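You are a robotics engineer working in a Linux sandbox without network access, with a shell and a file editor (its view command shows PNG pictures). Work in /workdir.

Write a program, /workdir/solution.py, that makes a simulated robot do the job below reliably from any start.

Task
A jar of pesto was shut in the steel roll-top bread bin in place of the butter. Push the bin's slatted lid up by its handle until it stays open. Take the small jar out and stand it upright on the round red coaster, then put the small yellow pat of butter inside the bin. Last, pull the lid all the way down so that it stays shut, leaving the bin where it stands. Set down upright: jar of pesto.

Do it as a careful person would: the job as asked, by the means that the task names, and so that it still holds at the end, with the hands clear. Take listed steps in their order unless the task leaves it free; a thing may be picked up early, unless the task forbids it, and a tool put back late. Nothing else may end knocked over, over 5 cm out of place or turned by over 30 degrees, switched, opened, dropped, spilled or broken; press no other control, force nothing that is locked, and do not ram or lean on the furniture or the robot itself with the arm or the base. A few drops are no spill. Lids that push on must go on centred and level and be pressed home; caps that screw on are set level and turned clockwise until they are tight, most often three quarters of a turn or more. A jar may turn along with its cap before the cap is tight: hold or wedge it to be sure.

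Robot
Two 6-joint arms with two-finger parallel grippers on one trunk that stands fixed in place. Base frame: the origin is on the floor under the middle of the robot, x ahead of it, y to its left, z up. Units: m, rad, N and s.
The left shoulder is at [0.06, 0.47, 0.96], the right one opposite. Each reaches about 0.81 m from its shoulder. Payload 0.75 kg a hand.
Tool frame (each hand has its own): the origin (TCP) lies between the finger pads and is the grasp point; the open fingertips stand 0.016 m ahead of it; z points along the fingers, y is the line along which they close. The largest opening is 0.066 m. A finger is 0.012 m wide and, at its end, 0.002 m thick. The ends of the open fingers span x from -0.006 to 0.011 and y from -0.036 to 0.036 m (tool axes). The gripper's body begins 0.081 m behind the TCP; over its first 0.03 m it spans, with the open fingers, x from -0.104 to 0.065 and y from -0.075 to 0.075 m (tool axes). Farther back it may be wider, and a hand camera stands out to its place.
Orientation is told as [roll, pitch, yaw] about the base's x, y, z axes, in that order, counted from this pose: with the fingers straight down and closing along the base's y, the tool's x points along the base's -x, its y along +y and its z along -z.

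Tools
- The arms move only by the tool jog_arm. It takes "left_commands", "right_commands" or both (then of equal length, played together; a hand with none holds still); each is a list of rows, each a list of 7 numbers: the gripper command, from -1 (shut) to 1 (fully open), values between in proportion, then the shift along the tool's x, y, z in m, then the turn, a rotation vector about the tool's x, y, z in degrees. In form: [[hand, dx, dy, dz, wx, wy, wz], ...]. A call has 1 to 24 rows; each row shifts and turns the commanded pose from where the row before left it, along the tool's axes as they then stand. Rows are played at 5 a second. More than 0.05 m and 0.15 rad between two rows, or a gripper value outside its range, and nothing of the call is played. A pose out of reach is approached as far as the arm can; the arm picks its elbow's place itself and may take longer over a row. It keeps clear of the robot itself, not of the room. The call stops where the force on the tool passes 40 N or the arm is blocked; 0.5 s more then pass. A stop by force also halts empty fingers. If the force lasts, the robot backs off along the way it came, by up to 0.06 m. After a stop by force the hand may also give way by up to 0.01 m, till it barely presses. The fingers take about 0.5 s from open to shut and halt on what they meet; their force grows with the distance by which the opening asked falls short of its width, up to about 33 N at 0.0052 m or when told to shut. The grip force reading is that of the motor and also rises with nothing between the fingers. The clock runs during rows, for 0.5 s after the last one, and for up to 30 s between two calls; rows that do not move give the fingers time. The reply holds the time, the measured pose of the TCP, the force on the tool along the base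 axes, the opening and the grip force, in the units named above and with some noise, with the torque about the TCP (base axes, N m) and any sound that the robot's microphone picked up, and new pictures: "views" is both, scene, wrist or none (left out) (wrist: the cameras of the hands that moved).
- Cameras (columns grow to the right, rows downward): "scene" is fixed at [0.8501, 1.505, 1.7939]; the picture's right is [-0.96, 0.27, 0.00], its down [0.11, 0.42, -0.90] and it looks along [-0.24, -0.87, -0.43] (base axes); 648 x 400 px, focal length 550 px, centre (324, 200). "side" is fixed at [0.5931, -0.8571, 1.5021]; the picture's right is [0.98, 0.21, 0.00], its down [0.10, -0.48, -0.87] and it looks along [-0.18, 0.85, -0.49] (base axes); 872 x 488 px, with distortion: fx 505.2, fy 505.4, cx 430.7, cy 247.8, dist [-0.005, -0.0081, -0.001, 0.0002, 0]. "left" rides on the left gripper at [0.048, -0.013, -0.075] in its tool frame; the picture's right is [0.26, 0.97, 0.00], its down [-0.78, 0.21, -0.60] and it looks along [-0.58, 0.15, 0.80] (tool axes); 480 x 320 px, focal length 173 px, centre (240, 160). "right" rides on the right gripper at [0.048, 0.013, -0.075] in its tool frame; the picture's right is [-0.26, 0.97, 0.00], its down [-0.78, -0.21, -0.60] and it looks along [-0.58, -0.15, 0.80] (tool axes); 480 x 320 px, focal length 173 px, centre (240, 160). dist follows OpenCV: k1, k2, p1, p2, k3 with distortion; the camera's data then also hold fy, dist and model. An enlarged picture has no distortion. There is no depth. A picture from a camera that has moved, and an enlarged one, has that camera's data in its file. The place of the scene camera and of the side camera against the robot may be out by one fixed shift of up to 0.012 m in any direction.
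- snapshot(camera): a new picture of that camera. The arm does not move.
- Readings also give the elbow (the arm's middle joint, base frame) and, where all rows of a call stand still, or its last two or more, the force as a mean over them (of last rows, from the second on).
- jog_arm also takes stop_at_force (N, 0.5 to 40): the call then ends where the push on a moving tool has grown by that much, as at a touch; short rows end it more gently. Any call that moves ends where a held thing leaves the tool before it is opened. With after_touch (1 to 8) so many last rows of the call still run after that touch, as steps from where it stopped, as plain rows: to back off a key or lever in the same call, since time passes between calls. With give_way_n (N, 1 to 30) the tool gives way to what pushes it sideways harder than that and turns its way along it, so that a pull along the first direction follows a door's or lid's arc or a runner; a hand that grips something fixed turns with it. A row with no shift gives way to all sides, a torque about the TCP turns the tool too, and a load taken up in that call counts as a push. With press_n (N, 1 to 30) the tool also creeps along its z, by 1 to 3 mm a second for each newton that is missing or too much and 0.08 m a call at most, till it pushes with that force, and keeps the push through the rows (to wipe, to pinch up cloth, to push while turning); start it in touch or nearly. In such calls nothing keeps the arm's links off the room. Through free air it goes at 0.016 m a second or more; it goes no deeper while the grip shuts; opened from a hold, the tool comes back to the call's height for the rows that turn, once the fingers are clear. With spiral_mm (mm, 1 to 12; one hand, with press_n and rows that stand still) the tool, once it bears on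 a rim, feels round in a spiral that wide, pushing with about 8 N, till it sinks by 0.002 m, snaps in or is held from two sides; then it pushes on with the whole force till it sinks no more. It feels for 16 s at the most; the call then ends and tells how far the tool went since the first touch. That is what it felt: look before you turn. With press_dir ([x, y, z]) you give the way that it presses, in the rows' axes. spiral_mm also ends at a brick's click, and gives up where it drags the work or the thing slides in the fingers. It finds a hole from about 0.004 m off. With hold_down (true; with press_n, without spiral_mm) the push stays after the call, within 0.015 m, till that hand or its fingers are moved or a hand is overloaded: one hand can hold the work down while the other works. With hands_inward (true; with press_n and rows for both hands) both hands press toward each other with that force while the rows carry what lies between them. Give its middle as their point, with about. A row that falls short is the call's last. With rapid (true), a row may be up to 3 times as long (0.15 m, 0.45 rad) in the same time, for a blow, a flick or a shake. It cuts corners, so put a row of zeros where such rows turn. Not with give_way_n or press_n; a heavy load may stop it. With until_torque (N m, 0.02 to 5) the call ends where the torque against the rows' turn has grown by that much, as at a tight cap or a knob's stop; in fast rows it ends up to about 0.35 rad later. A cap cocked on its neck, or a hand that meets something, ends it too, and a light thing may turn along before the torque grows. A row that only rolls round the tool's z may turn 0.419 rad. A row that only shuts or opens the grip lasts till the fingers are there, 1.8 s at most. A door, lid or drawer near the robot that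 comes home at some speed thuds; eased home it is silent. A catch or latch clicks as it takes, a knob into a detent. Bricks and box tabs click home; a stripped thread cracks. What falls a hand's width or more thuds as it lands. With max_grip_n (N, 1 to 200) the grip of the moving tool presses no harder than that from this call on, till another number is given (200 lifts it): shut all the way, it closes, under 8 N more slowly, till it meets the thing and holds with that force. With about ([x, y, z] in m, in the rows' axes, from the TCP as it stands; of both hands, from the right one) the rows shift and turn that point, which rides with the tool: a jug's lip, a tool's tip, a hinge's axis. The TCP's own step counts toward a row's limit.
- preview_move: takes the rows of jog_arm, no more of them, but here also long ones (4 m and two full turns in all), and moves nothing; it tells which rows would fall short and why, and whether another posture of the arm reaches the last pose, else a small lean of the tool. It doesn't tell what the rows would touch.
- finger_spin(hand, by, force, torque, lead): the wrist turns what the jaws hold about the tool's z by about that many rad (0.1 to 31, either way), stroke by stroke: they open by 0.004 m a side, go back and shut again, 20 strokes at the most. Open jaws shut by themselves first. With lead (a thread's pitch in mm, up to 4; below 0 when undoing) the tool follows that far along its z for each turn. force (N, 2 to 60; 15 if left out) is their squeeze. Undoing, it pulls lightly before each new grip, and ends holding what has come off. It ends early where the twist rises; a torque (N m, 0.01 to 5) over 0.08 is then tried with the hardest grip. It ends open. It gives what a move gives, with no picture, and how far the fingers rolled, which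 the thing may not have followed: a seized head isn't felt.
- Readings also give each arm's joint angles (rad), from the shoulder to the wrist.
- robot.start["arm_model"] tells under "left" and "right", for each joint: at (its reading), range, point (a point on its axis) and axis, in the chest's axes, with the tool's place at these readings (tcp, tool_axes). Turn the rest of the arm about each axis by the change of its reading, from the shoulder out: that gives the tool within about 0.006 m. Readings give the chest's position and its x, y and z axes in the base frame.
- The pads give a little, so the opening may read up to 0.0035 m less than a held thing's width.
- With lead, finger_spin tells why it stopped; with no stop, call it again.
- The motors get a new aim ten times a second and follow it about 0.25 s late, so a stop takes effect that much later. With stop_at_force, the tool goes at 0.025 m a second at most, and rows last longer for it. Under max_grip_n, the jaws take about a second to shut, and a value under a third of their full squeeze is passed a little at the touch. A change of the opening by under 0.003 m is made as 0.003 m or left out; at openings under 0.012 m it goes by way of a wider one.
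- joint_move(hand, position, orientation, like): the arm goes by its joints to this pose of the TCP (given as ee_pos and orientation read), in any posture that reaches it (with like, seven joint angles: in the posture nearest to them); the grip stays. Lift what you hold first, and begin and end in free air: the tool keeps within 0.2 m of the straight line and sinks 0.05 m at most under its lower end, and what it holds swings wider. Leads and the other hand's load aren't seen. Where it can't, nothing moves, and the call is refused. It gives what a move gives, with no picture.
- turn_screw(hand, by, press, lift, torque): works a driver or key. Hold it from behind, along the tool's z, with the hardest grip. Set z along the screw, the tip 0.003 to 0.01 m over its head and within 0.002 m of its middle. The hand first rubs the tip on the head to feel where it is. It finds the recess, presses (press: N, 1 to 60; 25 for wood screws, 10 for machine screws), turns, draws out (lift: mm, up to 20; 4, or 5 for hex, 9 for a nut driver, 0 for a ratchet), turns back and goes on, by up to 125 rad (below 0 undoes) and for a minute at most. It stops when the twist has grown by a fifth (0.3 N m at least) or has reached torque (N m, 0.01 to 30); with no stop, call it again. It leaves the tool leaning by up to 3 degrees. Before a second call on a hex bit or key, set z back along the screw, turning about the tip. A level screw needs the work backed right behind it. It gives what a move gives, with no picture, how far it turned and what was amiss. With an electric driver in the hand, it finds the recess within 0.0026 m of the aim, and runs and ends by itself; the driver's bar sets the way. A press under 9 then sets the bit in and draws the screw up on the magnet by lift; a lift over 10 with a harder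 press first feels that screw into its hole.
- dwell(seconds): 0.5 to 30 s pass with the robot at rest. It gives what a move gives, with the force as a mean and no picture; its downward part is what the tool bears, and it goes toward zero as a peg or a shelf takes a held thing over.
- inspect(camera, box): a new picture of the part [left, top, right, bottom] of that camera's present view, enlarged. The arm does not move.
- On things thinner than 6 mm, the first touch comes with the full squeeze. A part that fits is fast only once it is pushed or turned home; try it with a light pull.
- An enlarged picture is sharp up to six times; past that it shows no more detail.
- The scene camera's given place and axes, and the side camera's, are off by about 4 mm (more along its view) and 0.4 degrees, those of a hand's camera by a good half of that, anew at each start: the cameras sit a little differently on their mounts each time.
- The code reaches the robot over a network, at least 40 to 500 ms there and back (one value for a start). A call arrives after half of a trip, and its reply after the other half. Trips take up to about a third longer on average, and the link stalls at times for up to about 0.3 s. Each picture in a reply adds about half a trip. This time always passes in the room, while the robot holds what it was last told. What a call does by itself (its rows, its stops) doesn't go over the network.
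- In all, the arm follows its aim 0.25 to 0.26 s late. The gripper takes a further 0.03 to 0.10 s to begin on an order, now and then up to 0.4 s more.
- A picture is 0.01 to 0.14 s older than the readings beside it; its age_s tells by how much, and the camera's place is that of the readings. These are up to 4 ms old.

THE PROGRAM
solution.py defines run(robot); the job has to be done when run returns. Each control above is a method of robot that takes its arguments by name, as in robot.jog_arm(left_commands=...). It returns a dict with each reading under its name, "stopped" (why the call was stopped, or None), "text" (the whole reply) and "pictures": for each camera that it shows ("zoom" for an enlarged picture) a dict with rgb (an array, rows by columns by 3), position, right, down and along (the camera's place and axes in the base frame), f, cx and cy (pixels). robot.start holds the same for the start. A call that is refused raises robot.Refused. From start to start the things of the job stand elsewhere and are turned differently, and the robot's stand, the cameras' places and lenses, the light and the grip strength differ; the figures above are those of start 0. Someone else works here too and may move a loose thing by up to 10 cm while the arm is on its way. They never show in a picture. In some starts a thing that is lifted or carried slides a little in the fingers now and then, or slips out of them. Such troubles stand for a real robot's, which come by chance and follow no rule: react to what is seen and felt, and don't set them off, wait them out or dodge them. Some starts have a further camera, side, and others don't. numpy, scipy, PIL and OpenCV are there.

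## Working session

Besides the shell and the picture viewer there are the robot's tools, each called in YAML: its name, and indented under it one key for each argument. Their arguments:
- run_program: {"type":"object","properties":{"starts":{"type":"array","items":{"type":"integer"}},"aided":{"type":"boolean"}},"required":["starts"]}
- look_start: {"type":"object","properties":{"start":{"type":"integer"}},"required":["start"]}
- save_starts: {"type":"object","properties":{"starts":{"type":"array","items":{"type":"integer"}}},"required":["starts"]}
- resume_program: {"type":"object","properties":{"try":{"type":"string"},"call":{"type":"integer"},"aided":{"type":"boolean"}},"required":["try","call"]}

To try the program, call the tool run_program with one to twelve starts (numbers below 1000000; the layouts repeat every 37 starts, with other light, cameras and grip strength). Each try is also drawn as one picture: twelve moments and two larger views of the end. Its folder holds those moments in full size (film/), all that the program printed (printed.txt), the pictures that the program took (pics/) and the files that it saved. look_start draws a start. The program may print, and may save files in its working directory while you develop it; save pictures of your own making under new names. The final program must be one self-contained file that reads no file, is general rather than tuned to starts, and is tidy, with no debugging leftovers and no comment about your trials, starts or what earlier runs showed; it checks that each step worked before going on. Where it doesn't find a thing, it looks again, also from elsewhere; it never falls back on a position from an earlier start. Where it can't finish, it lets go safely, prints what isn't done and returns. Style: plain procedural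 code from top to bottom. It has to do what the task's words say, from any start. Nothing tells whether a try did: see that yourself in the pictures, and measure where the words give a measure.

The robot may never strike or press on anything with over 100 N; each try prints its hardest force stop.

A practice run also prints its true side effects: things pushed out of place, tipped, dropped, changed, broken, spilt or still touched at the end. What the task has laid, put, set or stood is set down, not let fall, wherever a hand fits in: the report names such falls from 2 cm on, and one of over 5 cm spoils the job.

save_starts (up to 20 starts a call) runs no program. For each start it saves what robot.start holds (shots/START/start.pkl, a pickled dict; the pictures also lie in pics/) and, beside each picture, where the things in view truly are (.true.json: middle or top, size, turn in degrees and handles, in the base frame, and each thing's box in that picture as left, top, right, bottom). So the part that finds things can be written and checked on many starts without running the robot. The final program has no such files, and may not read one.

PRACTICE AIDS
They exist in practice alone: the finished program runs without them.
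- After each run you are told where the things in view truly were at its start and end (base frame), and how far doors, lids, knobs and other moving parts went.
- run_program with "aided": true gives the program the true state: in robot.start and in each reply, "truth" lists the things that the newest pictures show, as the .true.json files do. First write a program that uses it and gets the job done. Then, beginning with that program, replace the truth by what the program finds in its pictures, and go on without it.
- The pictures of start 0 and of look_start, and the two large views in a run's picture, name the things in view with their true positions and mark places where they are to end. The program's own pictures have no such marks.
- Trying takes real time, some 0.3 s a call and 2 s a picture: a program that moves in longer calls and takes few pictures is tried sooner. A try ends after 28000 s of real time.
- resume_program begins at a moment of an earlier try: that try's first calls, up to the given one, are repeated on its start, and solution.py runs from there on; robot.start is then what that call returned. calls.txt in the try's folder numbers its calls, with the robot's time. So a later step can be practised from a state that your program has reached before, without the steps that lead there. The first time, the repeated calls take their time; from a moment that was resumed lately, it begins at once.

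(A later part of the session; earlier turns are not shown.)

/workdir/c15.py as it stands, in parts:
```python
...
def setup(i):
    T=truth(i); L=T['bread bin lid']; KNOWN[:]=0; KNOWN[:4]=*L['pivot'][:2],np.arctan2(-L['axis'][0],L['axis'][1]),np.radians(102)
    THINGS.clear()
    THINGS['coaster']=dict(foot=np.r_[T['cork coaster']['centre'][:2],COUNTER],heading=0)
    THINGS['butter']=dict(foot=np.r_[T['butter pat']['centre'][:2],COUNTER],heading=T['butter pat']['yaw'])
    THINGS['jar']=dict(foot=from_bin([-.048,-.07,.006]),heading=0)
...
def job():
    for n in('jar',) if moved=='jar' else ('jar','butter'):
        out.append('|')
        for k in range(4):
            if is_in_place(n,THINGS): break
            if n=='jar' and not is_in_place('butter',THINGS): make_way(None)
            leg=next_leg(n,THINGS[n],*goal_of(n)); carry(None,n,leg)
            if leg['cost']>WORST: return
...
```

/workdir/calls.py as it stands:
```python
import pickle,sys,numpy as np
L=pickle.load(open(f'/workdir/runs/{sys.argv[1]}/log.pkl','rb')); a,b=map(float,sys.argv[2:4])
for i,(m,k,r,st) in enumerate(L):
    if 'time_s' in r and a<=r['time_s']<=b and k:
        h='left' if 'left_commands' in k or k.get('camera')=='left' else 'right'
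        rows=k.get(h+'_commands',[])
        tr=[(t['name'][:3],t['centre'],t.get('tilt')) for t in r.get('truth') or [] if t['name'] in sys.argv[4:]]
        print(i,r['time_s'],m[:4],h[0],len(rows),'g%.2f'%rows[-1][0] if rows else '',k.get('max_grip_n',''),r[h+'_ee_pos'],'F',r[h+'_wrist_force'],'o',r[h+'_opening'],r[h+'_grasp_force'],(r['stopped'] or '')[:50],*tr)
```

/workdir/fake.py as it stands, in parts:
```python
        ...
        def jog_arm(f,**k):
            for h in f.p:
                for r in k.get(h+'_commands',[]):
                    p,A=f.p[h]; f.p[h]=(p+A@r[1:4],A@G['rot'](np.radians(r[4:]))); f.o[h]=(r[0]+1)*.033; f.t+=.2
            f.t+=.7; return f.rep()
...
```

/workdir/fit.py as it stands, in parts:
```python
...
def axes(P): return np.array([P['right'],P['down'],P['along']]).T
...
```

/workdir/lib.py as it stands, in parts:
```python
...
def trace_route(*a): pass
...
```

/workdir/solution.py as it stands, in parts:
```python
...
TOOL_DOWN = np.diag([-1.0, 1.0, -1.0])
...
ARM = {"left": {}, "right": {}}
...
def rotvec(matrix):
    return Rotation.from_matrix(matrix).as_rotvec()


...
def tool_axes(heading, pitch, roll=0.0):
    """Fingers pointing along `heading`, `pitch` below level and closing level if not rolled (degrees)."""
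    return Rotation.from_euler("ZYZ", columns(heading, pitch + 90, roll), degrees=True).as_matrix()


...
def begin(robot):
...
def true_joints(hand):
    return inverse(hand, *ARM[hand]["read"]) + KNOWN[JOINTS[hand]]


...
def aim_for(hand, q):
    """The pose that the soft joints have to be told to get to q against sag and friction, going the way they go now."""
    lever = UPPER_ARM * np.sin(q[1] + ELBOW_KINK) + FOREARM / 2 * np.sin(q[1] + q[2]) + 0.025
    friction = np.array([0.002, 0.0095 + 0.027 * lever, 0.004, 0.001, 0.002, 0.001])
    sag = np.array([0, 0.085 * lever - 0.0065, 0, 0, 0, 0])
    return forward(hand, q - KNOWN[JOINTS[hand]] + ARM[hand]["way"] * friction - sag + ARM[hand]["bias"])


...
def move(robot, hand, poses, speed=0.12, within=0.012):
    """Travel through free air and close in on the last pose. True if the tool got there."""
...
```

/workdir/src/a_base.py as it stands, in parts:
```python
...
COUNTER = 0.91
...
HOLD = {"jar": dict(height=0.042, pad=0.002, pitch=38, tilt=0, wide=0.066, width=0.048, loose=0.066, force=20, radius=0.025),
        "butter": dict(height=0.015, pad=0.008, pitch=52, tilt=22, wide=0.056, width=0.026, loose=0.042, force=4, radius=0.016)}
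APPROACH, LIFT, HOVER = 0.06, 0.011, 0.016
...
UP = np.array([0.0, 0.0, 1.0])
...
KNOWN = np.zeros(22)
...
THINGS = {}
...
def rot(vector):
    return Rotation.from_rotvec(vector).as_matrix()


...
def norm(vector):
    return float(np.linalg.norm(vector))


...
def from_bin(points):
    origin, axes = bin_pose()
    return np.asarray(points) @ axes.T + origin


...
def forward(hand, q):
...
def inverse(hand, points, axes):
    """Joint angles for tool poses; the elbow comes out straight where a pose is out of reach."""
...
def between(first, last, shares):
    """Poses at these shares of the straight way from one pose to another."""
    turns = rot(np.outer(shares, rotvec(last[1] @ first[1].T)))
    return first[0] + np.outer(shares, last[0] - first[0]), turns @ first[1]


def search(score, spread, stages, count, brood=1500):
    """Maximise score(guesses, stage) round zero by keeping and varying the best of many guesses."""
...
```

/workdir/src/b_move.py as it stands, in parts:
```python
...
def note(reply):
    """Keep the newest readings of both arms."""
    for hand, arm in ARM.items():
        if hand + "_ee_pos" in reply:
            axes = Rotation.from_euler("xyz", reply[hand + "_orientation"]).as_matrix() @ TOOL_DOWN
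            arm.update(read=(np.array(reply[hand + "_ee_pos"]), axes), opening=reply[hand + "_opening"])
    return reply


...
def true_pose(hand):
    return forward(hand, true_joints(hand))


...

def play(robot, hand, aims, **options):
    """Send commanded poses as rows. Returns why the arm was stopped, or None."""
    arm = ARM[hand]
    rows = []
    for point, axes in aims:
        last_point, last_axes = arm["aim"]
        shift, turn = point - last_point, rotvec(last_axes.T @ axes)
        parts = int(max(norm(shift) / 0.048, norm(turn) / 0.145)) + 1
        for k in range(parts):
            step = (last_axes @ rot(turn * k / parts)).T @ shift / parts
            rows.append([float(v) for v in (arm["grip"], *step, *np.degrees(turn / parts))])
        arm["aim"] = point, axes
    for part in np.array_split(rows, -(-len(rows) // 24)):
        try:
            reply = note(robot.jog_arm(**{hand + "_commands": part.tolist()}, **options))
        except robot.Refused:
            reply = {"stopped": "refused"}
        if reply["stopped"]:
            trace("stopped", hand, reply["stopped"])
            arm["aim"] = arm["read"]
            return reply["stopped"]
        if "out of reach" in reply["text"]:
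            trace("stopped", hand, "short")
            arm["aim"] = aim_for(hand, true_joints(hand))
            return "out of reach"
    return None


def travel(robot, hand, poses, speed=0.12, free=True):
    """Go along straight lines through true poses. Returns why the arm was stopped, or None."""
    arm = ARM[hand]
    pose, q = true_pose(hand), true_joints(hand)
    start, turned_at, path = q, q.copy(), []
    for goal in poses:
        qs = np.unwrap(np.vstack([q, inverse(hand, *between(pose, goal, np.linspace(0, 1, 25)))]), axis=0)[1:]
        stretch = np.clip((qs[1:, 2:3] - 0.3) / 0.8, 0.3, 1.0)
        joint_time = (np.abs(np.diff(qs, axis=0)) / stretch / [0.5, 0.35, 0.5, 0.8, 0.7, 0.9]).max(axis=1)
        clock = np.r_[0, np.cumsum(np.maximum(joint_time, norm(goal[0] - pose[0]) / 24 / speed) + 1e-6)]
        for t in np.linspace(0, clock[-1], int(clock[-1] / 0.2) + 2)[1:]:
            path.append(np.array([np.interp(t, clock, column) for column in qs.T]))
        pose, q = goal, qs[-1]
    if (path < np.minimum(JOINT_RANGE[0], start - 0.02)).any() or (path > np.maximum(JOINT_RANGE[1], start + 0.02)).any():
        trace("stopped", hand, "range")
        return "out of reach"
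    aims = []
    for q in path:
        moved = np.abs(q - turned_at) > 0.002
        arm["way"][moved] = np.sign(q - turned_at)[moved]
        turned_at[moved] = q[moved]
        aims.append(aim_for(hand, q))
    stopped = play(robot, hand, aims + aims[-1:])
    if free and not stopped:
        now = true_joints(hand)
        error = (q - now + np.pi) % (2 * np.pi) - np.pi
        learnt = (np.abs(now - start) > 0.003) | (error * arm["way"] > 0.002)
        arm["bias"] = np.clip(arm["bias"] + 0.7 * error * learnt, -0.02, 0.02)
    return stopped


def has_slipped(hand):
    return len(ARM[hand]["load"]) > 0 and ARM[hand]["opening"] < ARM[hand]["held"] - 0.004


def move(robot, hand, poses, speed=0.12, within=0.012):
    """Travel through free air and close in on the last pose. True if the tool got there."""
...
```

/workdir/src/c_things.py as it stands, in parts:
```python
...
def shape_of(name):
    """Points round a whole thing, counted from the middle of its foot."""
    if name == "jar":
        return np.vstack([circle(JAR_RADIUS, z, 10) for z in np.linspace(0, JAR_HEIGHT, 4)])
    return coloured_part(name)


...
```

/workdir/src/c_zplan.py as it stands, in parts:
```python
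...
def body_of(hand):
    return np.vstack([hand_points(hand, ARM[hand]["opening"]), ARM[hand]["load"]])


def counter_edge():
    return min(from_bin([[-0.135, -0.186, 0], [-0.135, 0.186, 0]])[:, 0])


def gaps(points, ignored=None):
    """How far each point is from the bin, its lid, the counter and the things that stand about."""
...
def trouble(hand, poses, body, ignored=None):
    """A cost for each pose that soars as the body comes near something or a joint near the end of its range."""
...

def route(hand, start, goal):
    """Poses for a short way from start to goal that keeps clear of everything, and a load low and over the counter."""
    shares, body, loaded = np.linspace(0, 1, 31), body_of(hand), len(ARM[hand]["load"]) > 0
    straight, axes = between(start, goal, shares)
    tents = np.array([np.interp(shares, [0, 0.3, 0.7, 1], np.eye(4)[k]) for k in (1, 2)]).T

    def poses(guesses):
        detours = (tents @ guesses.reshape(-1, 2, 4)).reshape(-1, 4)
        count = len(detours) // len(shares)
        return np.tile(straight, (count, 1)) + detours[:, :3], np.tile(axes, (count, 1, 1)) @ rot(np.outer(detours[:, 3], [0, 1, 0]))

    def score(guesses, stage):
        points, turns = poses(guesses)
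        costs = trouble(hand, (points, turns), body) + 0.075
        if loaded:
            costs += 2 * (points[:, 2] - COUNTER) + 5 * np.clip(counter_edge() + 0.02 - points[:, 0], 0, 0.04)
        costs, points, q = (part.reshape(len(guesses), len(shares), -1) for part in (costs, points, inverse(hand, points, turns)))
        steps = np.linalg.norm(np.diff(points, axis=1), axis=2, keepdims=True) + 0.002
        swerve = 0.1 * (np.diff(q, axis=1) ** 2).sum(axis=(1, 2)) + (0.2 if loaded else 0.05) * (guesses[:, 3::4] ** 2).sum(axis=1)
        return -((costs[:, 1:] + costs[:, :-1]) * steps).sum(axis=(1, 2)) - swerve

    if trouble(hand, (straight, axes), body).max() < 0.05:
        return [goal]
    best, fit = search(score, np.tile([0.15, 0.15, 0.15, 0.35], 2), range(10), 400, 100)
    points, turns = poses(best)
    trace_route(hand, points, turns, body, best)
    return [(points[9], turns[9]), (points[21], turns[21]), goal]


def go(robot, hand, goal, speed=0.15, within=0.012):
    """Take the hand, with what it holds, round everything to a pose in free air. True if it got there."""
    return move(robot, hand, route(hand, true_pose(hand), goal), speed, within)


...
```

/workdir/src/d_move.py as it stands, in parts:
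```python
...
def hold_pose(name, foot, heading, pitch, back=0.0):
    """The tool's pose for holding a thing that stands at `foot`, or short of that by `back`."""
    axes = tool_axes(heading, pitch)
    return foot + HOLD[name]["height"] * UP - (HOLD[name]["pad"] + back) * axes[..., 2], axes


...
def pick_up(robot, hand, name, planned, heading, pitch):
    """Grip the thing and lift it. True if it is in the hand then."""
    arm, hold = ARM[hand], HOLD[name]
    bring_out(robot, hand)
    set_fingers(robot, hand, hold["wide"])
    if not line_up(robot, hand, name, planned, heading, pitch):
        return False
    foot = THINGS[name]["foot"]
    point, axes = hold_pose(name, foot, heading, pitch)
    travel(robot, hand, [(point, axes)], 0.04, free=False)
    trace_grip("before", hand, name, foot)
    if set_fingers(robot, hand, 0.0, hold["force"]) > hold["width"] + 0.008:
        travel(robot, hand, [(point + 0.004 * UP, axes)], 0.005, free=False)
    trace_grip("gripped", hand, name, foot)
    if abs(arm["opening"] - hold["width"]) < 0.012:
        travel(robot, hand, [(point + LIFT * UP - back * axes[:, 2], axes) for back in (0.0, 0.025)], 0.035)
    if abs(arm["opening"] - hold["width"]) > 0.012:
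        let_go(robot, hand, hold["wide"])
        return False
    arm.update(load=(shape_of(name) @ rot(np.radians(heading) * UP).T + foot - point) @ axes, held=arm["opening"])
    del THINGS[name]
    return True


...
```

```bash
cd /workdir && grep -v "^\[.*\] move.* 0 \|known\|fingers" runs/014_start60/trace.txt | cut -c1-230 | sed -n 14,90p
```

```text
[67] look 28 right butter 0.90 d0.32 z-0 [-0.044 -0.45 ] [0 0] | coaster 0.99 d0.37 z0 [ 0.013 -0.3  ] [-1  0] |
[71] look 30 right jar 0.88 d0.32 z2 [-0.049 -0.069] [-1  1] | coaster 0.98 d0.32 z4 [ 0.011 -0.299] [-3  1] |
[71] clear 0.13446016476665418 0.08294283333646812 0.13446016438244623
[71] !leg jar left 1.3 [-11.  27.] [-25.  27.] [-0.075 -0.3  ]
[71] route right [ 0.02 -0.   -0.01  0.08  0.03  0.    0.   -0.07] gap 33 (ends 34 263) elbow 1.10 wrist 0.99 roll 0.20
[84] route left [ 0.02 -0.03 -0.   -0.13 -0.   -0.01  0.01 -0.12] gap 26 (ends 99 26) elbow 1.59 wrist 0.62 roll 1.55
[89] look 33 left jar 0.88 d0.16 z-0 [-0.045 -0.07 ] [3 0] |
[93] grip before left jar opening 0.066 tcp-foot [-2.4  1.6 42.8]
[96] grip gripped left jar opening 0.0488 tcp-foot [-1.3  1.  43. ]
[98] route left [-0.05 -0.02  0.1  -0.04 -0.04  0.    0.07  0.04] gap 15 (ends 21 20) elbow 0.89 wrist 0.59 roll 1.55
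[108] grip down left jar opening 0.0488 tcp-foot [-0.2  0.9 47.6]
[114] look 45 left jar 0.90 d0.25 z1 [-0.074 -0.298] [2 2] | butter 0.61 d0.38 z0 [-0.04  -0.453] [ 4 -3] | coaster 0.51 d0.31 z1 [ 0.018 -0.299] [4 1] |
[114] clear 0.13446016476665418 0.08294283333646812 0.13448138280718258
[114] route left [-0.05  0.03  0.02 -0.   -0.    0.02  0.   -0.04] gap 18 (ends 31 97) elbow 1.15 wrist 0.90 roll 0.06
[123] route right [-0.01 -0.01  0.   -0.05  0.02  0.02  0.   -0.07] gap 56 (ends 269 56) elbow 1.47 wrist 0.87 roll 0.03
[128] look 48 right jar 0.64 d0.21 z4 [-0.078 -0.3  ] [-2  0] | coaster 0.66 d0.26 z2 [ 0.013 -0.298] [-1  2] |
[128] !leg jar right 0.1 [12. 40.] [61. 40.] [ 0.013 -0.298]
[128] route right [-0.01  0.01  0.03  0.01 -0.01  0.01  0.02  0.05] gap 22 (ends 57 22) elbow 1.46 wrist 0.69 roll 0.98
[133] look 50 right jar 0.90 d0.17 z1 [-0.07 -0.3 ] [6 0] | butter 0.94 d0.25 z-0 [-0.035 -0.456] [ 9 -6] | coaster 0.30 d0.26 z0 [ 0.026 -0.302] [12 -2] |
[136] move right 1 [-0.2  1.2 -0.9]
[138] grip before right jar opening 0.066 tcp-foot [-2.1 -2.  44. ]
[141] grip gripped right jar opening 0.0488 tcp-foot [-1.1 -0.7 44.4]
[143] route right [ 0.01 -0.    0.02  0.1  -0.03 -0.    0.03  0.09] gap 25 (ends 30 25) elbow 1.31 wrist 0.49 roll 0.98
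[148] !lost 0.0444 [ True] [ 0.011 -0.296  0.09 ]
[151] grip down right jar opening 0.0444 tcp-foot [ 0.5  0.2 84.4]
[153] stopped right short
[156] move right 1 [ -2.9  -4.  -18.2]
[158] move right 2 [ -4.   -2.6 -20.8]
[159] move right 3 [ -4.2   0.2 -22.8]
[161] look 65 right jar 0.80 d0.24 z1 [ 0.006 -0.296] [-10  -3] | coaster 0.22 d0.31 z-0 [ 0.079 -0.265] [0 3] |
[163] look 67 right jar 0.82 d0.24 z-0 [ 0.008 -0.295] [-8 -2] | butter 0.46 d0.19 z-0 [-0.044 -0.449] [0 1] | coaster 0.22 d0.30 z0 [ 0.08  -0.264] [1 4] |
[166] look 69 right jar 0.19 d0.29 z18 [-0.015 -0.298] [-31  -5] | butter 0.95 d0.30 z-1 [-0.043 -0.451] [ 1 -1] |
[168] look 71 right butter 0.91 d0.30 z-0 [-0.043 -0.45 ] [1 0] |
[171] look 73 right butter 0.96 d0.31 z-1 [-0.042 -0.448] [2 2] |
[175] move right 1 [ -4.1   1.1 -33.3]
[176] move right 2 [ -3.6   1.5 -31.6]
[177] move right 3 [ -3.6   2.7 -31.9]
[177] look 78 right jar 0.74 d0.45 z-1 [ 0.012 -0.296] [-4 -3] | butter 0.94 d0.34 z-2 [-0.038 -0.446] [6 4] |
[181] look 80 right jar 0.80 d0.31 z-1 [ 0.008 -0.293] [-8  0] | coaster 0.43 d0.37 z-0 [ 0.08  -0.267] [1 1] |
[181] clear 0.10670735119022948 0.08511058831615106 0.1067073514518484
[181] route right [ 0.02 -0.07 -0.03  0.15 -0.03 -0.02 -0.02  0.19] gap 22 (ends 38 49) elbow 1.15 wrist 0.87 roll 0.24
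[187] look 82 right jar 0.78 d0.19 z5 [ 0.01  -0.293] [-6  0] | coaster 0.28 d0.25 z0 [ 0.08  -0.264] [1 4] |
[190] look 84 right
[192] look 86 right butter 0.92 d0.30 z0 [-0.043 -0.45 ] [1 0] |
[195] look 88 right butter 0.96 d0.31 z-1 [-0.042 -0.448] [2 2] |
[197] look 90 right jar 0.84 d0.45 z2 [ 0.014 -0.293] [-2  0] | butter 0.93 d0.34 z-1 [-0.041 -0.447] [3 3] |
[202] look 92 right jar 0.82 d0.31 z3 [ 0.011 -0.293] [-5  0] | coaster 0.42 d0.37 z-0 [ 0.08  -0.267] [1 1] |
[202] !leg jar right 0.2 [10. 37.] [47. 37.] [ 0.079 -0.268]
[206] move right 1 [ 0.9  0.1 -5.4]
[206] look 95 right jar 0.81 d0.17 z4 [ 0.018 -0.294] [ 2 -1] | coaster 0.43 d0.24 z0 [ 0.093 -0.263] [14  5] |
[208] move right 1 [ 1.5 -5.8 -7.9]
[209] move right 2 [ 1.7 -5.6 -7.8]
[210] move right 3 [ 1.7 -5.3 -8.2]
[210] !no pick
[210] route right [-0.02  0.02  0.01  0.08  0.01  0.03 -0.    0.02] gap 8 (ends 8 92) elbow 1.38 wrist 0.59 roll 1.04
[214] look 101 right jar 0.80 d0.25 z3 [ 0.011 -0.293] [-5  0] | coaster 0.25 d0.31 z0 [ 0.079 -0.265] [0 3] |
[214] clear 0.10669600175796995 0.08718862644932872 0.1066960018241302
[218] look 103 right jar 0.79 d0.19 z5 [ 0.01  -0.293] [-6  0] | coaster 0.22 d0.25 z-0 [ 0.08  -0.264] [1 4] |
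[220] look 105 right butter 0.46 d0.27 z-0 [-0.044 -0.451] [ 0 -1] |
[223] look 107 right butter 0.88 d0.30 z0 [-0.043 -0.45 ] [1 0] |
[226] look 109 right butter 0.96 d0.31 z-1 [-0.042 -0.449] [2 1] |
[228] look 111 right jar 0.82 d0.46 z2 [ 0.014 -0.293] [-2  0] | butter 0.93 d0.34 z-1 [-0.04  -0.447] [4 3] |
[233] look 113 right jar 0.77 d0.31 z3 [ 0.01  -0.293] [-6  0] | coaster 0.42 d0.37 z0 [ 0.08  -0.267] [1 1] |
[233] !leg jar right 0.2 [ 9. 37.] [49. 37.] [ 0.079 -0.268]
[236] move right 1 [ 2.7 -2.2 -6.1]
[238] move right 2 [ 1.4 -1.3 -5.4]
[238] look 117 right jar 0.84 d0.17 z4 [ 0.019 -0.293] [3 0] | coaster 0.43 d0.24 z0 [ 0.094 -0.262] [15  6] |
[240] move right 1 [ 0.9 -4.3 -7.5]
[241] move right 2 [ 1.  -4.2 -7.4]
[242] move right 3 [ 1.3 -4.  -7.2]
[244] grip before right jar opening 0.066 tcp-foot [-0.5 -3.  37.5]
[247] grip gripped right jar opening 0.0492 tcp-foot [ 0.9 -2.3 37.2]
[249] route right [-0.03  0.01  0.02  0.07  0.03  0.02  0.02 -0.03] gap 20 (ends 20 25) elbow 0.95 wrist 0.45 roll 1.02
[255] move right 1 [ -1.9  -1.6 -15.4]
[256] move right 2 [ -1.8  -1.  -16.8]
[257] move right 3 [ -2.2  -0.2 -17.1]
[257] !lost 0.0492 [ True] [ 0.076 -0.269  0.047]
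```

```bash
cd /workdir && python3 calls.py 014_start60 138 162 "jar of pesto" | cut -c1-220; python3 - <<'E'
import pickle
L=pickle.load(open('/workdir/runs/014_start60/log.pkl','rb'))
for m,k,r,st in L:
    if 150<r.get('time_s',0)<157: print(m,r['time_s'],r['text'][:900],'\n')
E
python3 calls.py 014_start76 130 145 "jar of pesto"| cut -c1-220;  python3 calls.py 014_start85 195 215 | cut -c1-220; grep -A8 "stopped" runs/014_start85/trace.txt | cut -c1-200
```

```text
52 138.1 jog_ r 7 g1.00  [0.4868, -0.1077, 0.9491] F [-10.8, -10.8, 2.1] o 0.066 0.0  ('jar', [0.483, -0.101, 0.945], 0)
53 140.7 jog_ r 7 g-1.00 20 [0.4879, -0.1064, 0.9495] F [-7.5, -9.5, 0.0] o 0.0488 18.2  ('jar', [0.484, -0.103, 0.945], 0)
54 142.7 jog_ r 7 g-1.00  [0.4704, -0.1091, 0.9743] F [12.2, 14.7, -5.0] o 0.0488 18.3  ('jar', [0.467, -0.106, 0.97], 0)
55 148.2 jog_ r 16 g-1.00  [0.5725, -0.1036, 0.9962] F [-17.8, -7.2, 8.0] o 0.0444 18.6  ('jar', [0.575, -0.097, 0.947], 7)
56 149.4 jog_ r 3 g-1.00  [0.5731, -0.1036, 0.9965] F [-15.0, -8.0, 7.1] o 0.0446 19.3  ('jar', [0.575, -0.097, 0.947], 7)
57 151.0 jog_ r 5 g-1.00  [0.5738, -0.1019, 0.9957] F [-7.8, -3.2, 12.4] o 0.0444 19.2  ('jar', [0.576, -0.096, 0.947], 6)
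58 152.8 jog_ r 3 g1.00 200 [0.5738, -0.1017, 0.9961] F [-3.4, -1.5, -1.6] o 0.066 0.1  ('jar', [0.575, -0.094, 0.947], 7)
59 155.0 jog_ r 8 g1.00  [0.5494, -0.1452, 1.0116] F [17.2, 9.7, -1.1] o 0.066 0.1  ('jar', [0.575, -0.094, 0.947], 7)
60 156.4 jog_ r 4 g1.00  [0.5472, -0.1466, 1.0191] F [-1.2, -1.4, -8.8] o 0.066 0.1  ('jar', [0.575, -0.094, 0.947], 7)
61 157.7 jog_ r 3 g1.00  [0.5461, -0.1452, 1.0165] F [-14.7, -6.0, -1.6] o 0.066 0.0  ('jar', [0.575, -0.094, 0.947], 7)
62 159.1 jog_ r 4 g1.00  [0.5459, -0.1424, 1.0145] F [-15.7, -6.3, -3.7] o 0.066 0.0  ('jar', [0.575, -0.094, 0.947], 7)
63 161.3 jog_ r 8 g1.00  [0.4883, -0.1648, 1.0329] F [-0.2, 0.1, -9.5] o 0.066 0.0  ('jar', [0.575, -0.094, 0.947], 7)
jog_arm 151.0 time_s: 151.0
left_ee_pos: [0.302, 0.4714, 1.1585]
left_orientation: [0.012, 0.0, 0.054]
left_wrist_force: [-1.7, -0.9, -1.2]
left_ft_torque: [-0.08, -0.08, -0.01]
left_opening: 0.066
left_grasp_force: 0.2
left_joint angles: [0.003, -0.335, 0.0, 1.583, -0.012, 1.895, 0.054]
left_elbow: [0.0179, 0.47, 1.263]
right_ee_pos: [0.5738, -0.1019, 0.9957]
right_orientation: [-0.014, -0.904, 1.057]
right_wrist_force: [-7.8, -3.2, 12.4]
right_ft_torque: [0.13, -0.19, -0.17]
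right_opening: 0.0444
right_grasp_force: 19.2
right_joint angles: [0.492, 0.522, 0.0, 1.288, 0.749, 0.648, -1.011]
right_elbow: [0.2369, -0.375, 1.1901]
right joints allow a turn about the tool's z of: [4.014, -1.92]
chest position: [-0.0002, 0.0001, 0.9601]
chest axes: [[1.0, 0.0, 0.0004], [0.0, 1.0, 0.0], [-0.0004, 0.0, 1.0]] 

jog_arm 152.8 time_s: 152.8
left_ee_pos: [0.302, 0.4714, 1.1585]
left_orientation: [0.012, 0.0, 0.054]
left_wrist_force: [-2.7, 0.2, -0.7]
left_mean force: [-1.98, -0.05, -0.89]
left_ft_torque: [-0.02, -0.03, -0.02]
left_opening: 0.066
left_grasp_force: 0.1
left_joint angles: [0.003, -0.335, 0.0, 1.583, -0.012, 1.895, 0.054]
left_elbow: [0.0179, 0.47, 1.263]
right_ee_pos: [0.5738, -0.1017, 0.9961]
right_orientation: [-0.014, -0.906, 1.058]
right_wrist_force: [-3.4, -1.5, -1.6]
right_mean force: [-2.94, -1.57, -0.68]
right_ft_torque: [0.12, -0.06, -0.15]
right_opening: 0.066
right_grasp_force: 0.1
right_joint angles: [0.492, 0.522, 0.0, 1.288, 0.749, 0.648, -1.011]
right_elbow: [0.2369, -0.375, 1.1901]
right hand out of reach, approached as far as the arm can: row 1 (row 1: the arm can't take that pose from this posture; short by 0.0 m and 0.07 rad)
right joints allow a turn about the tool's z of: [4.0 

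jog_arm 155.0 time_s: 155.0
left_ee_pos: [0.3021, 0.4714, 1.1584]
left_orientation: [0.012, 0.0, 0.056]
left_wrist_force: [-1.4, -0.9, -0.3]
left_ft_torque: [-0.02, -0.05, -0.01]
left_opening: 0.066
left_grasp_force: 0.1
left_joint angles: [0.003, -0.335, 0.0, 1.583, -0.012, 1.895, 0.054]
left_elbow: [0.0179, 0.47, 1.263]
right_ee_pos: [0.5494, -0.1452, 1.0116]
right_orientation: [-0.024, -0.922, 1.059]
right_wrist_force: [17.2, 9.7, -1.1]
right_ft_torque: [0.07, -0.2, -0.31]
right_opening: 0.066
right_grasp_force: 0.1
right_joint angles: [0.433, 0.361, 0.0, 1.503, 0.855, 0.634, -1.157]
right_elbow: [0.2071, -0.4019, 1.2191]
right joints allow a turn about the tool's z of: [4.189, -1.745]
chest position: [0.0001, 0.0001, 0.9601]
chest axes: [[1.0, 0.0, 0.0], [0.0, 1.0, 0.0], [0.0, 0.0, 1.0]] 

jog_arm 156.4 time_s: 156.4
left_ee_pos: [0.3021, 0.4714, 1.1584]
left_orientation: [0.012, 0.0, 0.056]
left_wrist_force: [-1.5, 0.4, -0.8]
left_ft_torque: [-0.02, -0.03, -0.03]
left_opening: 0.066
left_grasp_force: 0.0
left_joint angles: [0.003, -0.335, 0.0, 1.583, -0.012, 1.895, 0.054]
left_elbow: [0.0179, 0.47, 1.263]
right_ee_pos: [0.5472, -0.1466, 1.0191]
right_orientation: [-0.033, -0.92, 1.074]
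right_wrist_force: [-1.2, -1.4, -8.8]
right_ft_torque: [0.13, -0.22, -0.3]
right_opening: 0.066
right_grasp_force: 0.1
right_joint angles: [0.433, 0.347, 0.0, 1.501, 0.838, 0.648, -1.143]
right_elbow: [0.203, -0.4041, 1.222]
right joints allow a turn about the tool's z of: [4.189, -1.92]
chest position: [0.0001, 0.0001, 0.9601]
chest axes: [[1.0, 0.0, 0.0], [0.0, 1.0, 0.0], [0.0, 0.0, 1.0]] 

50 130.6 jog_ r 3 g1.00  [0.4852, 0.0451, 0.9829] F [-11.1, -15.0, 0.6] o 0.0659 0.0  ('jar', [0.52, 0.063, 0.951], 0)
51 132.6 jog_ r 7 g1.00  [0.5186, 0.0633, 0.9581] F [-13.7, -19.0, 0.2] o 0.0659 0.1  ('jar', [0.52, 0.063, 0.951], 0)
52 134.9 jog_ r 7 g-1.00 20 [0.5191, 0.063, 0.9584] F [-9.0, -14.8, 0.0] o 0.049 20.3  ('jar', [0.52, 0.064, 0.951], 0)
53 137.0 jog_ r 7 g-1.00  [0.5004, 0.0534, 0.9756] F [14.9, 22.7, -4.2] o 0.049 20.3  ('jar', [0.501, 0.054, 0.968], 1)
54 141.1 jog_ r 22 g-1.00  [0.4699, -0.028, 1.0476] F [-3.1, -4.7, -2.4] o 0.0 11.9 stopped in row 8 (right hand): the held thing left ('jar', [0.463, 0.156, 0.025], 90)
55 143.6 jog_ r 3 g1.00 200 [0.47, -0.0279, 1.0477] F [-0.8, -1.4, -1.6] o 0.0659 0.0  ('jar', [0.01, 0.435, 0.025], 90)
78 199.0 jog_ l 17 g-1.00  [0.3911, 0.2068, 1.0988] F [-2.3, -0.3, 7.6] o 0.0078 6.6 
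79 202.9 jog_ l 16 g-1.00  [0.4014, 0.2086, 0.9756] F [-1.3, 1.2, 6.3] o 0.0078 5.7 
80 206.4 jog_ l 14 g-1.00  [0.4193, 0.2097, 0.9452] F [-5.8, 6.3, 5.8] o 0.0077 5.8 
81 208.4 jog_ l 6 g-1.00  [0.4215, 0.2105, 0.9443] F [-0.1, 0.7, -0.3] o 0.0058 5.7 stopped in row 5 (left hand): the held thing left 
82 209.9 jog_ l 3 g-0.09 200 [0.4215, 0.2113, 0.9433] F [-0.5, 0.5, -2.1] o 0.0298 0.0 
83 212.3 jog_ l 8 g-0.09  [0.3607, 0.2194, 0.9619] F [7.4, -10.9, -8.6] o 0.0298 0.0 
84 213.8 jog_ l 3 g1.00 200 [0.3604, 0.2198, 0.9623] F [6.5, -10.5, -7.1] o 0.0656 0.0 
[208] stopped left stopped in row 5 (left hand): the held thing left the tool; the commanded pose is now the measured one
[208] !lid -0.5 0.0058 ([0.559, 0.199], 0.6, -0.0)
[212] move left 0 [0.9 1.4 2.4]
[219] move left 0 [-1.2 -0.9 -2.2]
[219] sight left fit 0.39 matched 236 of 419, 1.1 sigma
[219]    known [0.5592 0.1957] [-0.3  0. ] [ 1.   0.1 -0.  -1.6 -1.3  0.6] [-0.1 -0.9 -0.9] ([0.559, 0.199], 0.6, -0.0)
[219] route left [ 0.01  0.02 -0.02  0.04 -0.    0.04  0.   -0.08] gap 134 (ends 134 222) elbow 1.59 wrist 1.20 roll 0.41
[224] move left 0 [ 1.9  1.3 -1.5]
[224] route right [ 0.   -0.01 -0.01 -0.23  0.   -0.    0.   -0.15] gap 252 (ends 260 264) elbow 1.58 wrist 1.65 roll 0.02
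```

```bash
cd /workdir && cp -r src old/src4 && cat src/[a-d]_*.py > solution.py && cat >> solution.py <<'E'
def trace(*a): print(*a)
def resync(robot, hand):
    arm=ARM[hand]
    q=true_joints(hand); point,axes=aim_for(hand,q)
    before=arm["read"]
    r=note(robot.joint_move(hand=hand,position=point.tolist(),orientation=Rotation.from_matrix(axes@TOOL_DOWN).as_euler("xyz").tolist(),like=LAST[hand+"_joint angles"]))
    print("resync: old aim-new aim",np.round((arm["aim"][0]-point)*1000,1),"moved",np.round((arm["read"][0]-before[0])*1000,1),np.round(np.degrees(rotvec(arm["read"][1]@before[1].T)),2),r["time_s"],r["stopped"])
    print([l for l in r["text"].split("\n") if not l.startswith(("left_","right_","chest"))])
    arm["aim"]=point,axes
LAST={}
_note=note
def note(r):
    LAST.update(r); return _note(r)
def run(robot):
    begin(robot)
    h="right"
    for p,hd,pt in (([.45,-.25,1.08],30,45),([.52,-.2,1.03],40,35),([.4,-.35,1.1],10,55)):
        move(robot,h,[(np.array(p),tool_axes(hd,pt))]); print(LAST["time_s"])
        resync(robot,h)
        move(robot,h,[(np.array(p)+[0,.03,.02],tool_axes(hd,pt))])
        robot.jog_arm(right_commands=[[1,0.02,0.01,0,3,0,0],[1,0,0,0,0,0,0]]); note(robot.dwell(seconds=0.5))
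        resync(robot,h)
        move(robot,h,[(np.array(p)+[0,.03,.02],tool_axes(hd,pt))])
E
```

```text
(no output)
```

run_program:
  starts: [0]
  aided: true

```text
start 0: the program ran to its end; ended at 26 s after 21 calls; force stops 0; side effects: none; picture: runs/015_start0/film.png
truly, at the start (base frame, m): bread bin lid middle [0.523, 0.1, 0.992], turned to -0.0 degrees (shut 0.0, open 105.0); jar of pesto middle [0.56, 0.03, 0.951], turned -90.0 degrees; cork coaster middle [0.694, -0.229, 0.912], turned 158.0 degrees; butter pat middle [0.692, -0.325, 0.917], turned 23.0 degrees
truly, at the end (base frame, m): bread bin lid middle [0.523, 0.1, 0.992], turned to -0.0 degrees (shut 0.0, open 105.0); jar of pesto middle [0.56, 0.03, 0.951], turned -90.0 degrees; cork coaster middle [0.694, -0.229, 0.912], turned 158.0 degrees; butter pat middle [0.692, -0.325, 0.917], turned 23.0 degrees; cream jug middle [0.793, -0.362, 0.953], turned 180.0 degrees
truly, parts that move: bread bin lid turns from 0 (shut) to 105 (open) degrees: -0 at the start, -0 to -0 on the way, -0 at the end; salad spinner crank turns from 0 (shut) to 360 (open) degrees: -0 at the start, -0 to -0 on the way, -0 at the end; salad spinner lid turns from 0 (shut) to 100 (open) degrees: -0 at the start, -0 to -0 on the way, -0 at the end; salad spinner basket turns from 0 (shut) to 360 (open) degrees: 0 at the start, 0 to 0 on the way, 0 at the end; spring scale pan slides from -2 (shut) to 22 (open) mm: -0 at the start, -0 to -0 on the way, -0 at the end
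move right 0 [-0.5  0.3  1.6]
3.2
resync: old aim-new aim [ 0.2 -0.1 -0.5] moved [-1.3  0.8 -5.7] [-0.24  0.33  0.59] 4.0 None
['time_s: 4.0']
move right 0 [-0.7 -2.  -8.7]
resync: old aim-new aim [13.7 -3.9 25. ] moved [-0.2  1.5 -0.7] [ 0.06 -0.1  -0.  ] 8.1 None
['time_s: 8.1']
move right 0 [-0.7  1.2 -3.3]
move right 0 [1.4 0.7 2. ]
11.3
resync: old aim-new aim [-0.4 -0.2 -0.6] moved [0.2 0.2 0.2] [0.14 0.04 0.02] 12.1 None
['time_s: 12.1']
move right 0 [-0.3 -0.6 -2.5]
resync: old aim-new aim [11.3 -3.9 23.4] moved [-0.7 -0.1 -0.8] [-0.18  0.22 -0.  ] 16.2 None
['time_s: 16.2']
move right 0 [-0.2 -0.1 -1.8]
move right 0 [2.  0.1 0.1]
20.2
resync: old aim-new aim [-0.6 -0.  -0.1] moved [-0.5 -0.4 -0.3] [-0.03  0.17 -0.  ] 21.0 None
['time_s: 21.0']
move right 0 [-1.9 -0.8 -1.3]
resync: old aim-new aim [ 13.5 -11.2  13.3] moved [0.2 0.3 0.4] [0. 0. 0.] 25.1 None
['time_s: 25.1']
move right 0 [ 0.9 -0.3  0.2]
```

```bash
cd /workdir && python3 - <<'E'
p='src/b_move.py'; s=open(p).read()
s=s.replace('''arm.update(read=(np.array(reply[hand + "_ee_pos"]), axes), opening=reply[hand + "_opening"])''','''arm.update(read=(np.array(reply[hand + "_ee_pos"]), axes), opening=reply[hand + "_opening"],
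                       joints=reply[hand + "_joint angles"])''')
a=s.index("def play("); b=s.index("def travel(")
s=s[:a]+'''def rest(robot, hand):
    """After a stop, tell the arm to stay just where it is, so that its commanded pose is known again."""
    arm = ARM[hand]
    arm["way"][:] = 0
    point, axes = arm["aim"] = aim_for(hand, true_joints(hand))
    angles = Rotation.from_matrix(axes @ TOOL_DOWN).as_euler("xyz")
    try:
        note(robot.joint_move(hand=hand, position=point.tolist(), orientation=angles.tolist(), like=arm["joints"]))
    except robot.Refused:
        trace("stopped", "rest refused")
        arm["aim"] = arm["read"]


def play(robot, hand, aims, **options):
    """Send commanded poses as rows. True if the arm was stopped or fell short."""
    arm = ARM[hand]
    rows = []
    for point, axes in aims:
        last_point, last_axes = arm["aim"]
        shift, turn = point - last_point, rotvec(last_axes.T @ axes)
        parts = int(max(norm(shift) / 0.048, norm(turn) / 0.145)) + 1
        for k in range(parts):
            step = (last_axes @ rot(turn * k / parts)).T @ shift / parts
            rows.append([float(v) for v in (arm["grip"], *step, *np.degrees(turn / parts))])
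        arm["aim"] = point, axes
    for part in np.array_split(rows, -(-len(rows) // 24)):
        try:
            reply = note(robot.jog_arm(**{hand + "_commands": part.tolist()}, **options))
        except robot.Refused:
            reply = {"stopped": "refused"}
        if reply["stopped"] or "out of reach" in reply["text"]:
            trace("stopped", hand, reply["stopped"] or "short")
            rest(robot, hand)
            return True
    return False


def counter_edge():
    return min(from_bin([[-0.135, -0.186, 0], [-0.135, 0.186, 0]])[:, 0])


def peril(hand, points, axes):
    """From 0 to 1 for each of these tool poses, how badly the load would fare if it fell from there."""
    load = points[:, None] + ARM[hand]["load"] @ axes.transpose(0, 2, 1)
    high, outside = load[..., 2].min(axis=1) - COUNTER - 0.028, counter_edge() + 0.032 - load[..., 0].mean(axis=1)
    return np.clip(np.maximum(high / 0.025, outside / 0.015), 0, 1)


def has_slipped(hand):
    return len(ARM[hand]["load"]) > 0 and ARM[hand]["opening"] < ARM[hand]["held"] - 0.003


def pauses(hand, path):
    """After how many steps of a loaded arm's path to feel for the grip: every few centimetres, where a fall is harmless."""
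    points, axes = (np.array(part) for part in zip(*(forward(hand, q) for q in path)))
    safe, counts, last = peril(hand, points, axes) < 0.5, [], true_pose(hand)[0]
    for k in range(len(path) - 1):
        if safe[k] and (norm(points[k + 1] - last) > 0.04 or not safe[k + 1]):
            counts.append(k + 1)
            last = points[k]
    return counts


'''+s[b:]
s=s.replace('''def has_slipped(hand):
    return len(ARM[hand]["load"]) > 0 and ARM[hand]["opening"] < ARM[hand]["held"] - 0.004


''','')
s=s.replace('''"""Go along straight lines through true poses. Returns why the arm was stopped, or None."""''','''"""Go along straight lines through true poses. True if the arm was stopped or its load slipped."""''')
s=s.replace('''        trace("stopped", hand, "range")
        return "out of reach"
''','''        trace("stopped", hand, "range")
        return True
''')
s=s.replace('''    stopped = play(robot, hand, aims + aims[-1:])
    if free and not stopped:
''','''    aims.append(aims[-1])
    counts = pauses(hand, path) if free and len(arm["load"]) else []
    for first, last in zip([0] + counts, counts + [len(aims)]):
        if play(robot, hand, aims[first:last]) or free and has_slipped(hand):
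            return True
    if free:
''')
s=s.replace('''-0.02, 0.02)
    return stopped
''','''-0.02, 0.02)
    return False
''')
open(p,'w').write(s)

p='src/c_zplan.py'; s=open(p).read()
s=s.replace('''def counter_edge():
    return min(from_bin([[-0.135, -0.186, 0], [-0.135, 0.186, 0]])[:, 0])


''','')
open(p,'w').write(s)
E
sed -n '/^def travel/,/^def move/p' src/b_move.py
```

```text
def travel(robot, hand, poses, speed=0.12, free=True):
    """Go along straight lines through true poses. True if the arm was stopped or its load slipped."""
    arm = ARM[hand]
    pose, q = true_pose(hand), true_joints(hand)
    start, turned_at, path = q, q.copy(), []
    for goal in poses:
        qs = np.unwrap(np.vstack([q, inverse(hand, *between(pose, goal, np.linspace(0, 1, 25)))]), axis=0)[1:]
        stretch = np.clip((qs[1:, 2:3] - 0.3) / 0.8, 0.3, 1.0)
        joint_time = (np.abs(np.diff(qs, axis=0)) / stretch / [0.5, 0.35, 0.5, 0.8, 0.7, 0.9]).max(axis=1)
        clock = np.r_[0, np.cumsum(np.maximum(joint_time, norm(goal[0] - pose[0]) / 24 / speed) + 1e-6)]
        for t in np.linspace(0, clock[-1], int(clock[-1] / 0.2) + 2)[1:]:
            path.append(np.array([np.interp(t, clock, column) for column in qs.T]))
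        pose, q = goal, qs[-1]
    if (path < np.minimum(JOINT_RANGE[0], start - 0.02)).any() or (path > np.maximum(JOINT_RANGE[1], start + 0.02)).any():
        trace("stopped", hand, "range")
        return True
    aims = []
    for q in path:
        moved = np.abs(q - turned_at) > 0.002
        arm["way"][moved] = np.sign(q - turned_at)[moved]
        turned_at[moved] = q[moved]
        aims.append(aim_for(hand, q))
    aims.append(aims[-1])
    counts = pauses(hand, path) if free and len(arm["load"]) else []
    for first, last in zip([0] + counts, counts + [len(aims)]):
        if play(robot, hand, aims[first:last]) or free and has_slipped(hand):
            return True
    if free:
        now = true_joints(hand)
        error = (q - now + np.pi) % (2 * np.pi) - np.pi
        learnt = (np.abs(now - start) > 0.003) | (error * arm["way"] > 0.002)
        arm["bias"] = np.clip(arm["bias"] + 0.7 * error * learnt, -0.02, 0.02)
    return False


def move(robot, hand, poses, speed=0.12, within=0.012):
```

```bash
cd /workdir && python3 - <<'E'
p='src/c_zplan.py'; s=open(p).read()
a=s.index("def route("); b=s.index("def go(")
s=s[:a]+'''def route(hand, start, goal):
    """Poses for a short way from start to goal that keeps clear of everything, and a load low and over the counter."""
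    shares, body, loaded = np.linspace(0, 1, 41), body_of(hand), len(ARM[hand]["load"]) > 0
    corners = [0, 10, 20, 30, 40] if loaded else [0, 12, 28, 40]
    straight, axes = between(start, goal, shares)
    tents = np.array([np.interp(shares, shares[corners], peak) for peak in np.eye(len(corners))[1:-1]]).T

    def poses(guesses):
        detours = (tents @ guesses.reshape(len(guesses), -1, 4)).reshape(-1, 4)
        turns = np.tile(axes, (len(guesses), 1, 1)) @ rot(np.outer(detours[:, 3], [0, 1, 0]))
        return np.tile(straight, (len(guesses), 1)) + detours[:, :3], turns

    def score(guesses, stage):
        points, turns = poses(guesses)
        costs = trouble(hand, (points, turns), body) + 0.075
        if loaded:
            costs += RISK * peril(hand, points, turns) + 2 * (points[:, 2] - COUNTER)
        costs, points, q = (part.reshape(len(guesses), len(shares), -1) for part in (costs, points, inverse(hand, points, turns)))
        steps = np.linalg.norm(np.diff(points, axis=1), axis=2, keepdims=True) + 0.0015
        swerve = 0.13 * (np.diff(q, axis=1) ** 2).sum(axis=(1, 2)) + (TILT if loaded else 0.05) * (guesses[:, 3::4] ** 2).sum(axis=1)
        return -((costs[:, 1:] + costs[:, :-1]) * steps).sum(axis=(1, 2)) - swerve

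    if not loaded and trouble(hand, (straight, axes), body).max() < 0.05:
        return [goal]
    best, fit = search(score, np.tile([0.15, 0.15, 0.15, 0.35], tents.shape[1]), range(STAGES if loaded else 10), 400, 100)
    points, turns = poses(best[None])
    trace_route(hand, points, turns, body, best)
    return [(points[k], turns[k]) for k in corners[1:]]


'''+s[b:]
open(p,'w').write(s)
p='src/d_move.py'; s=open(p).read()
s=s.replace("for back in (0.0, 0.025)]","for back in (0.0, 0.018)]")
open(p,'w').write(s)
E
cat > c24.py <<'E'
# cache loaded routes' ends
import c15
from c15 import *
import copy
C=[]
def carry(robot,name,leg):
    h=leg['hand']; arm=ARM[h]; f,hd,pt=leg['take']
    p,A=hold_pose(name,f,hd,pt); arm.update(opening=HOLD[name]['width'],load=(shape_of(name)@rot(np.radians(hd)*UP).T+f-p)@A); del THINGS[name]
    C.append(copy.deepcopy(dict(i=I,name=name,h=h,arm=arm,known=KNOWN,things=THINGS,a=(p+LIFT*UP-.018*A[:,2],A),b=hold_pose(name,leg['put'][0]+HOVER*UP,*leg['put'][1:]))))
    THINGS[name]=dict(foot=leg['put'][0],heading=leg['put'][1])
lib.carry=carry; c15.carry=carry; c15.moved='none'; c15.out=[]
for I in (0,1,2,3,4,5,7,8,11,12,13,14,17,19,23,29,32,36):
    setup(I); c15.job()
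pickle.dump(C,open('ends.pkl','wb')); print(len(C))
E
OMP_NUM_THREADS=1 timeout 570 python3 c24.py
```

```text
51
```

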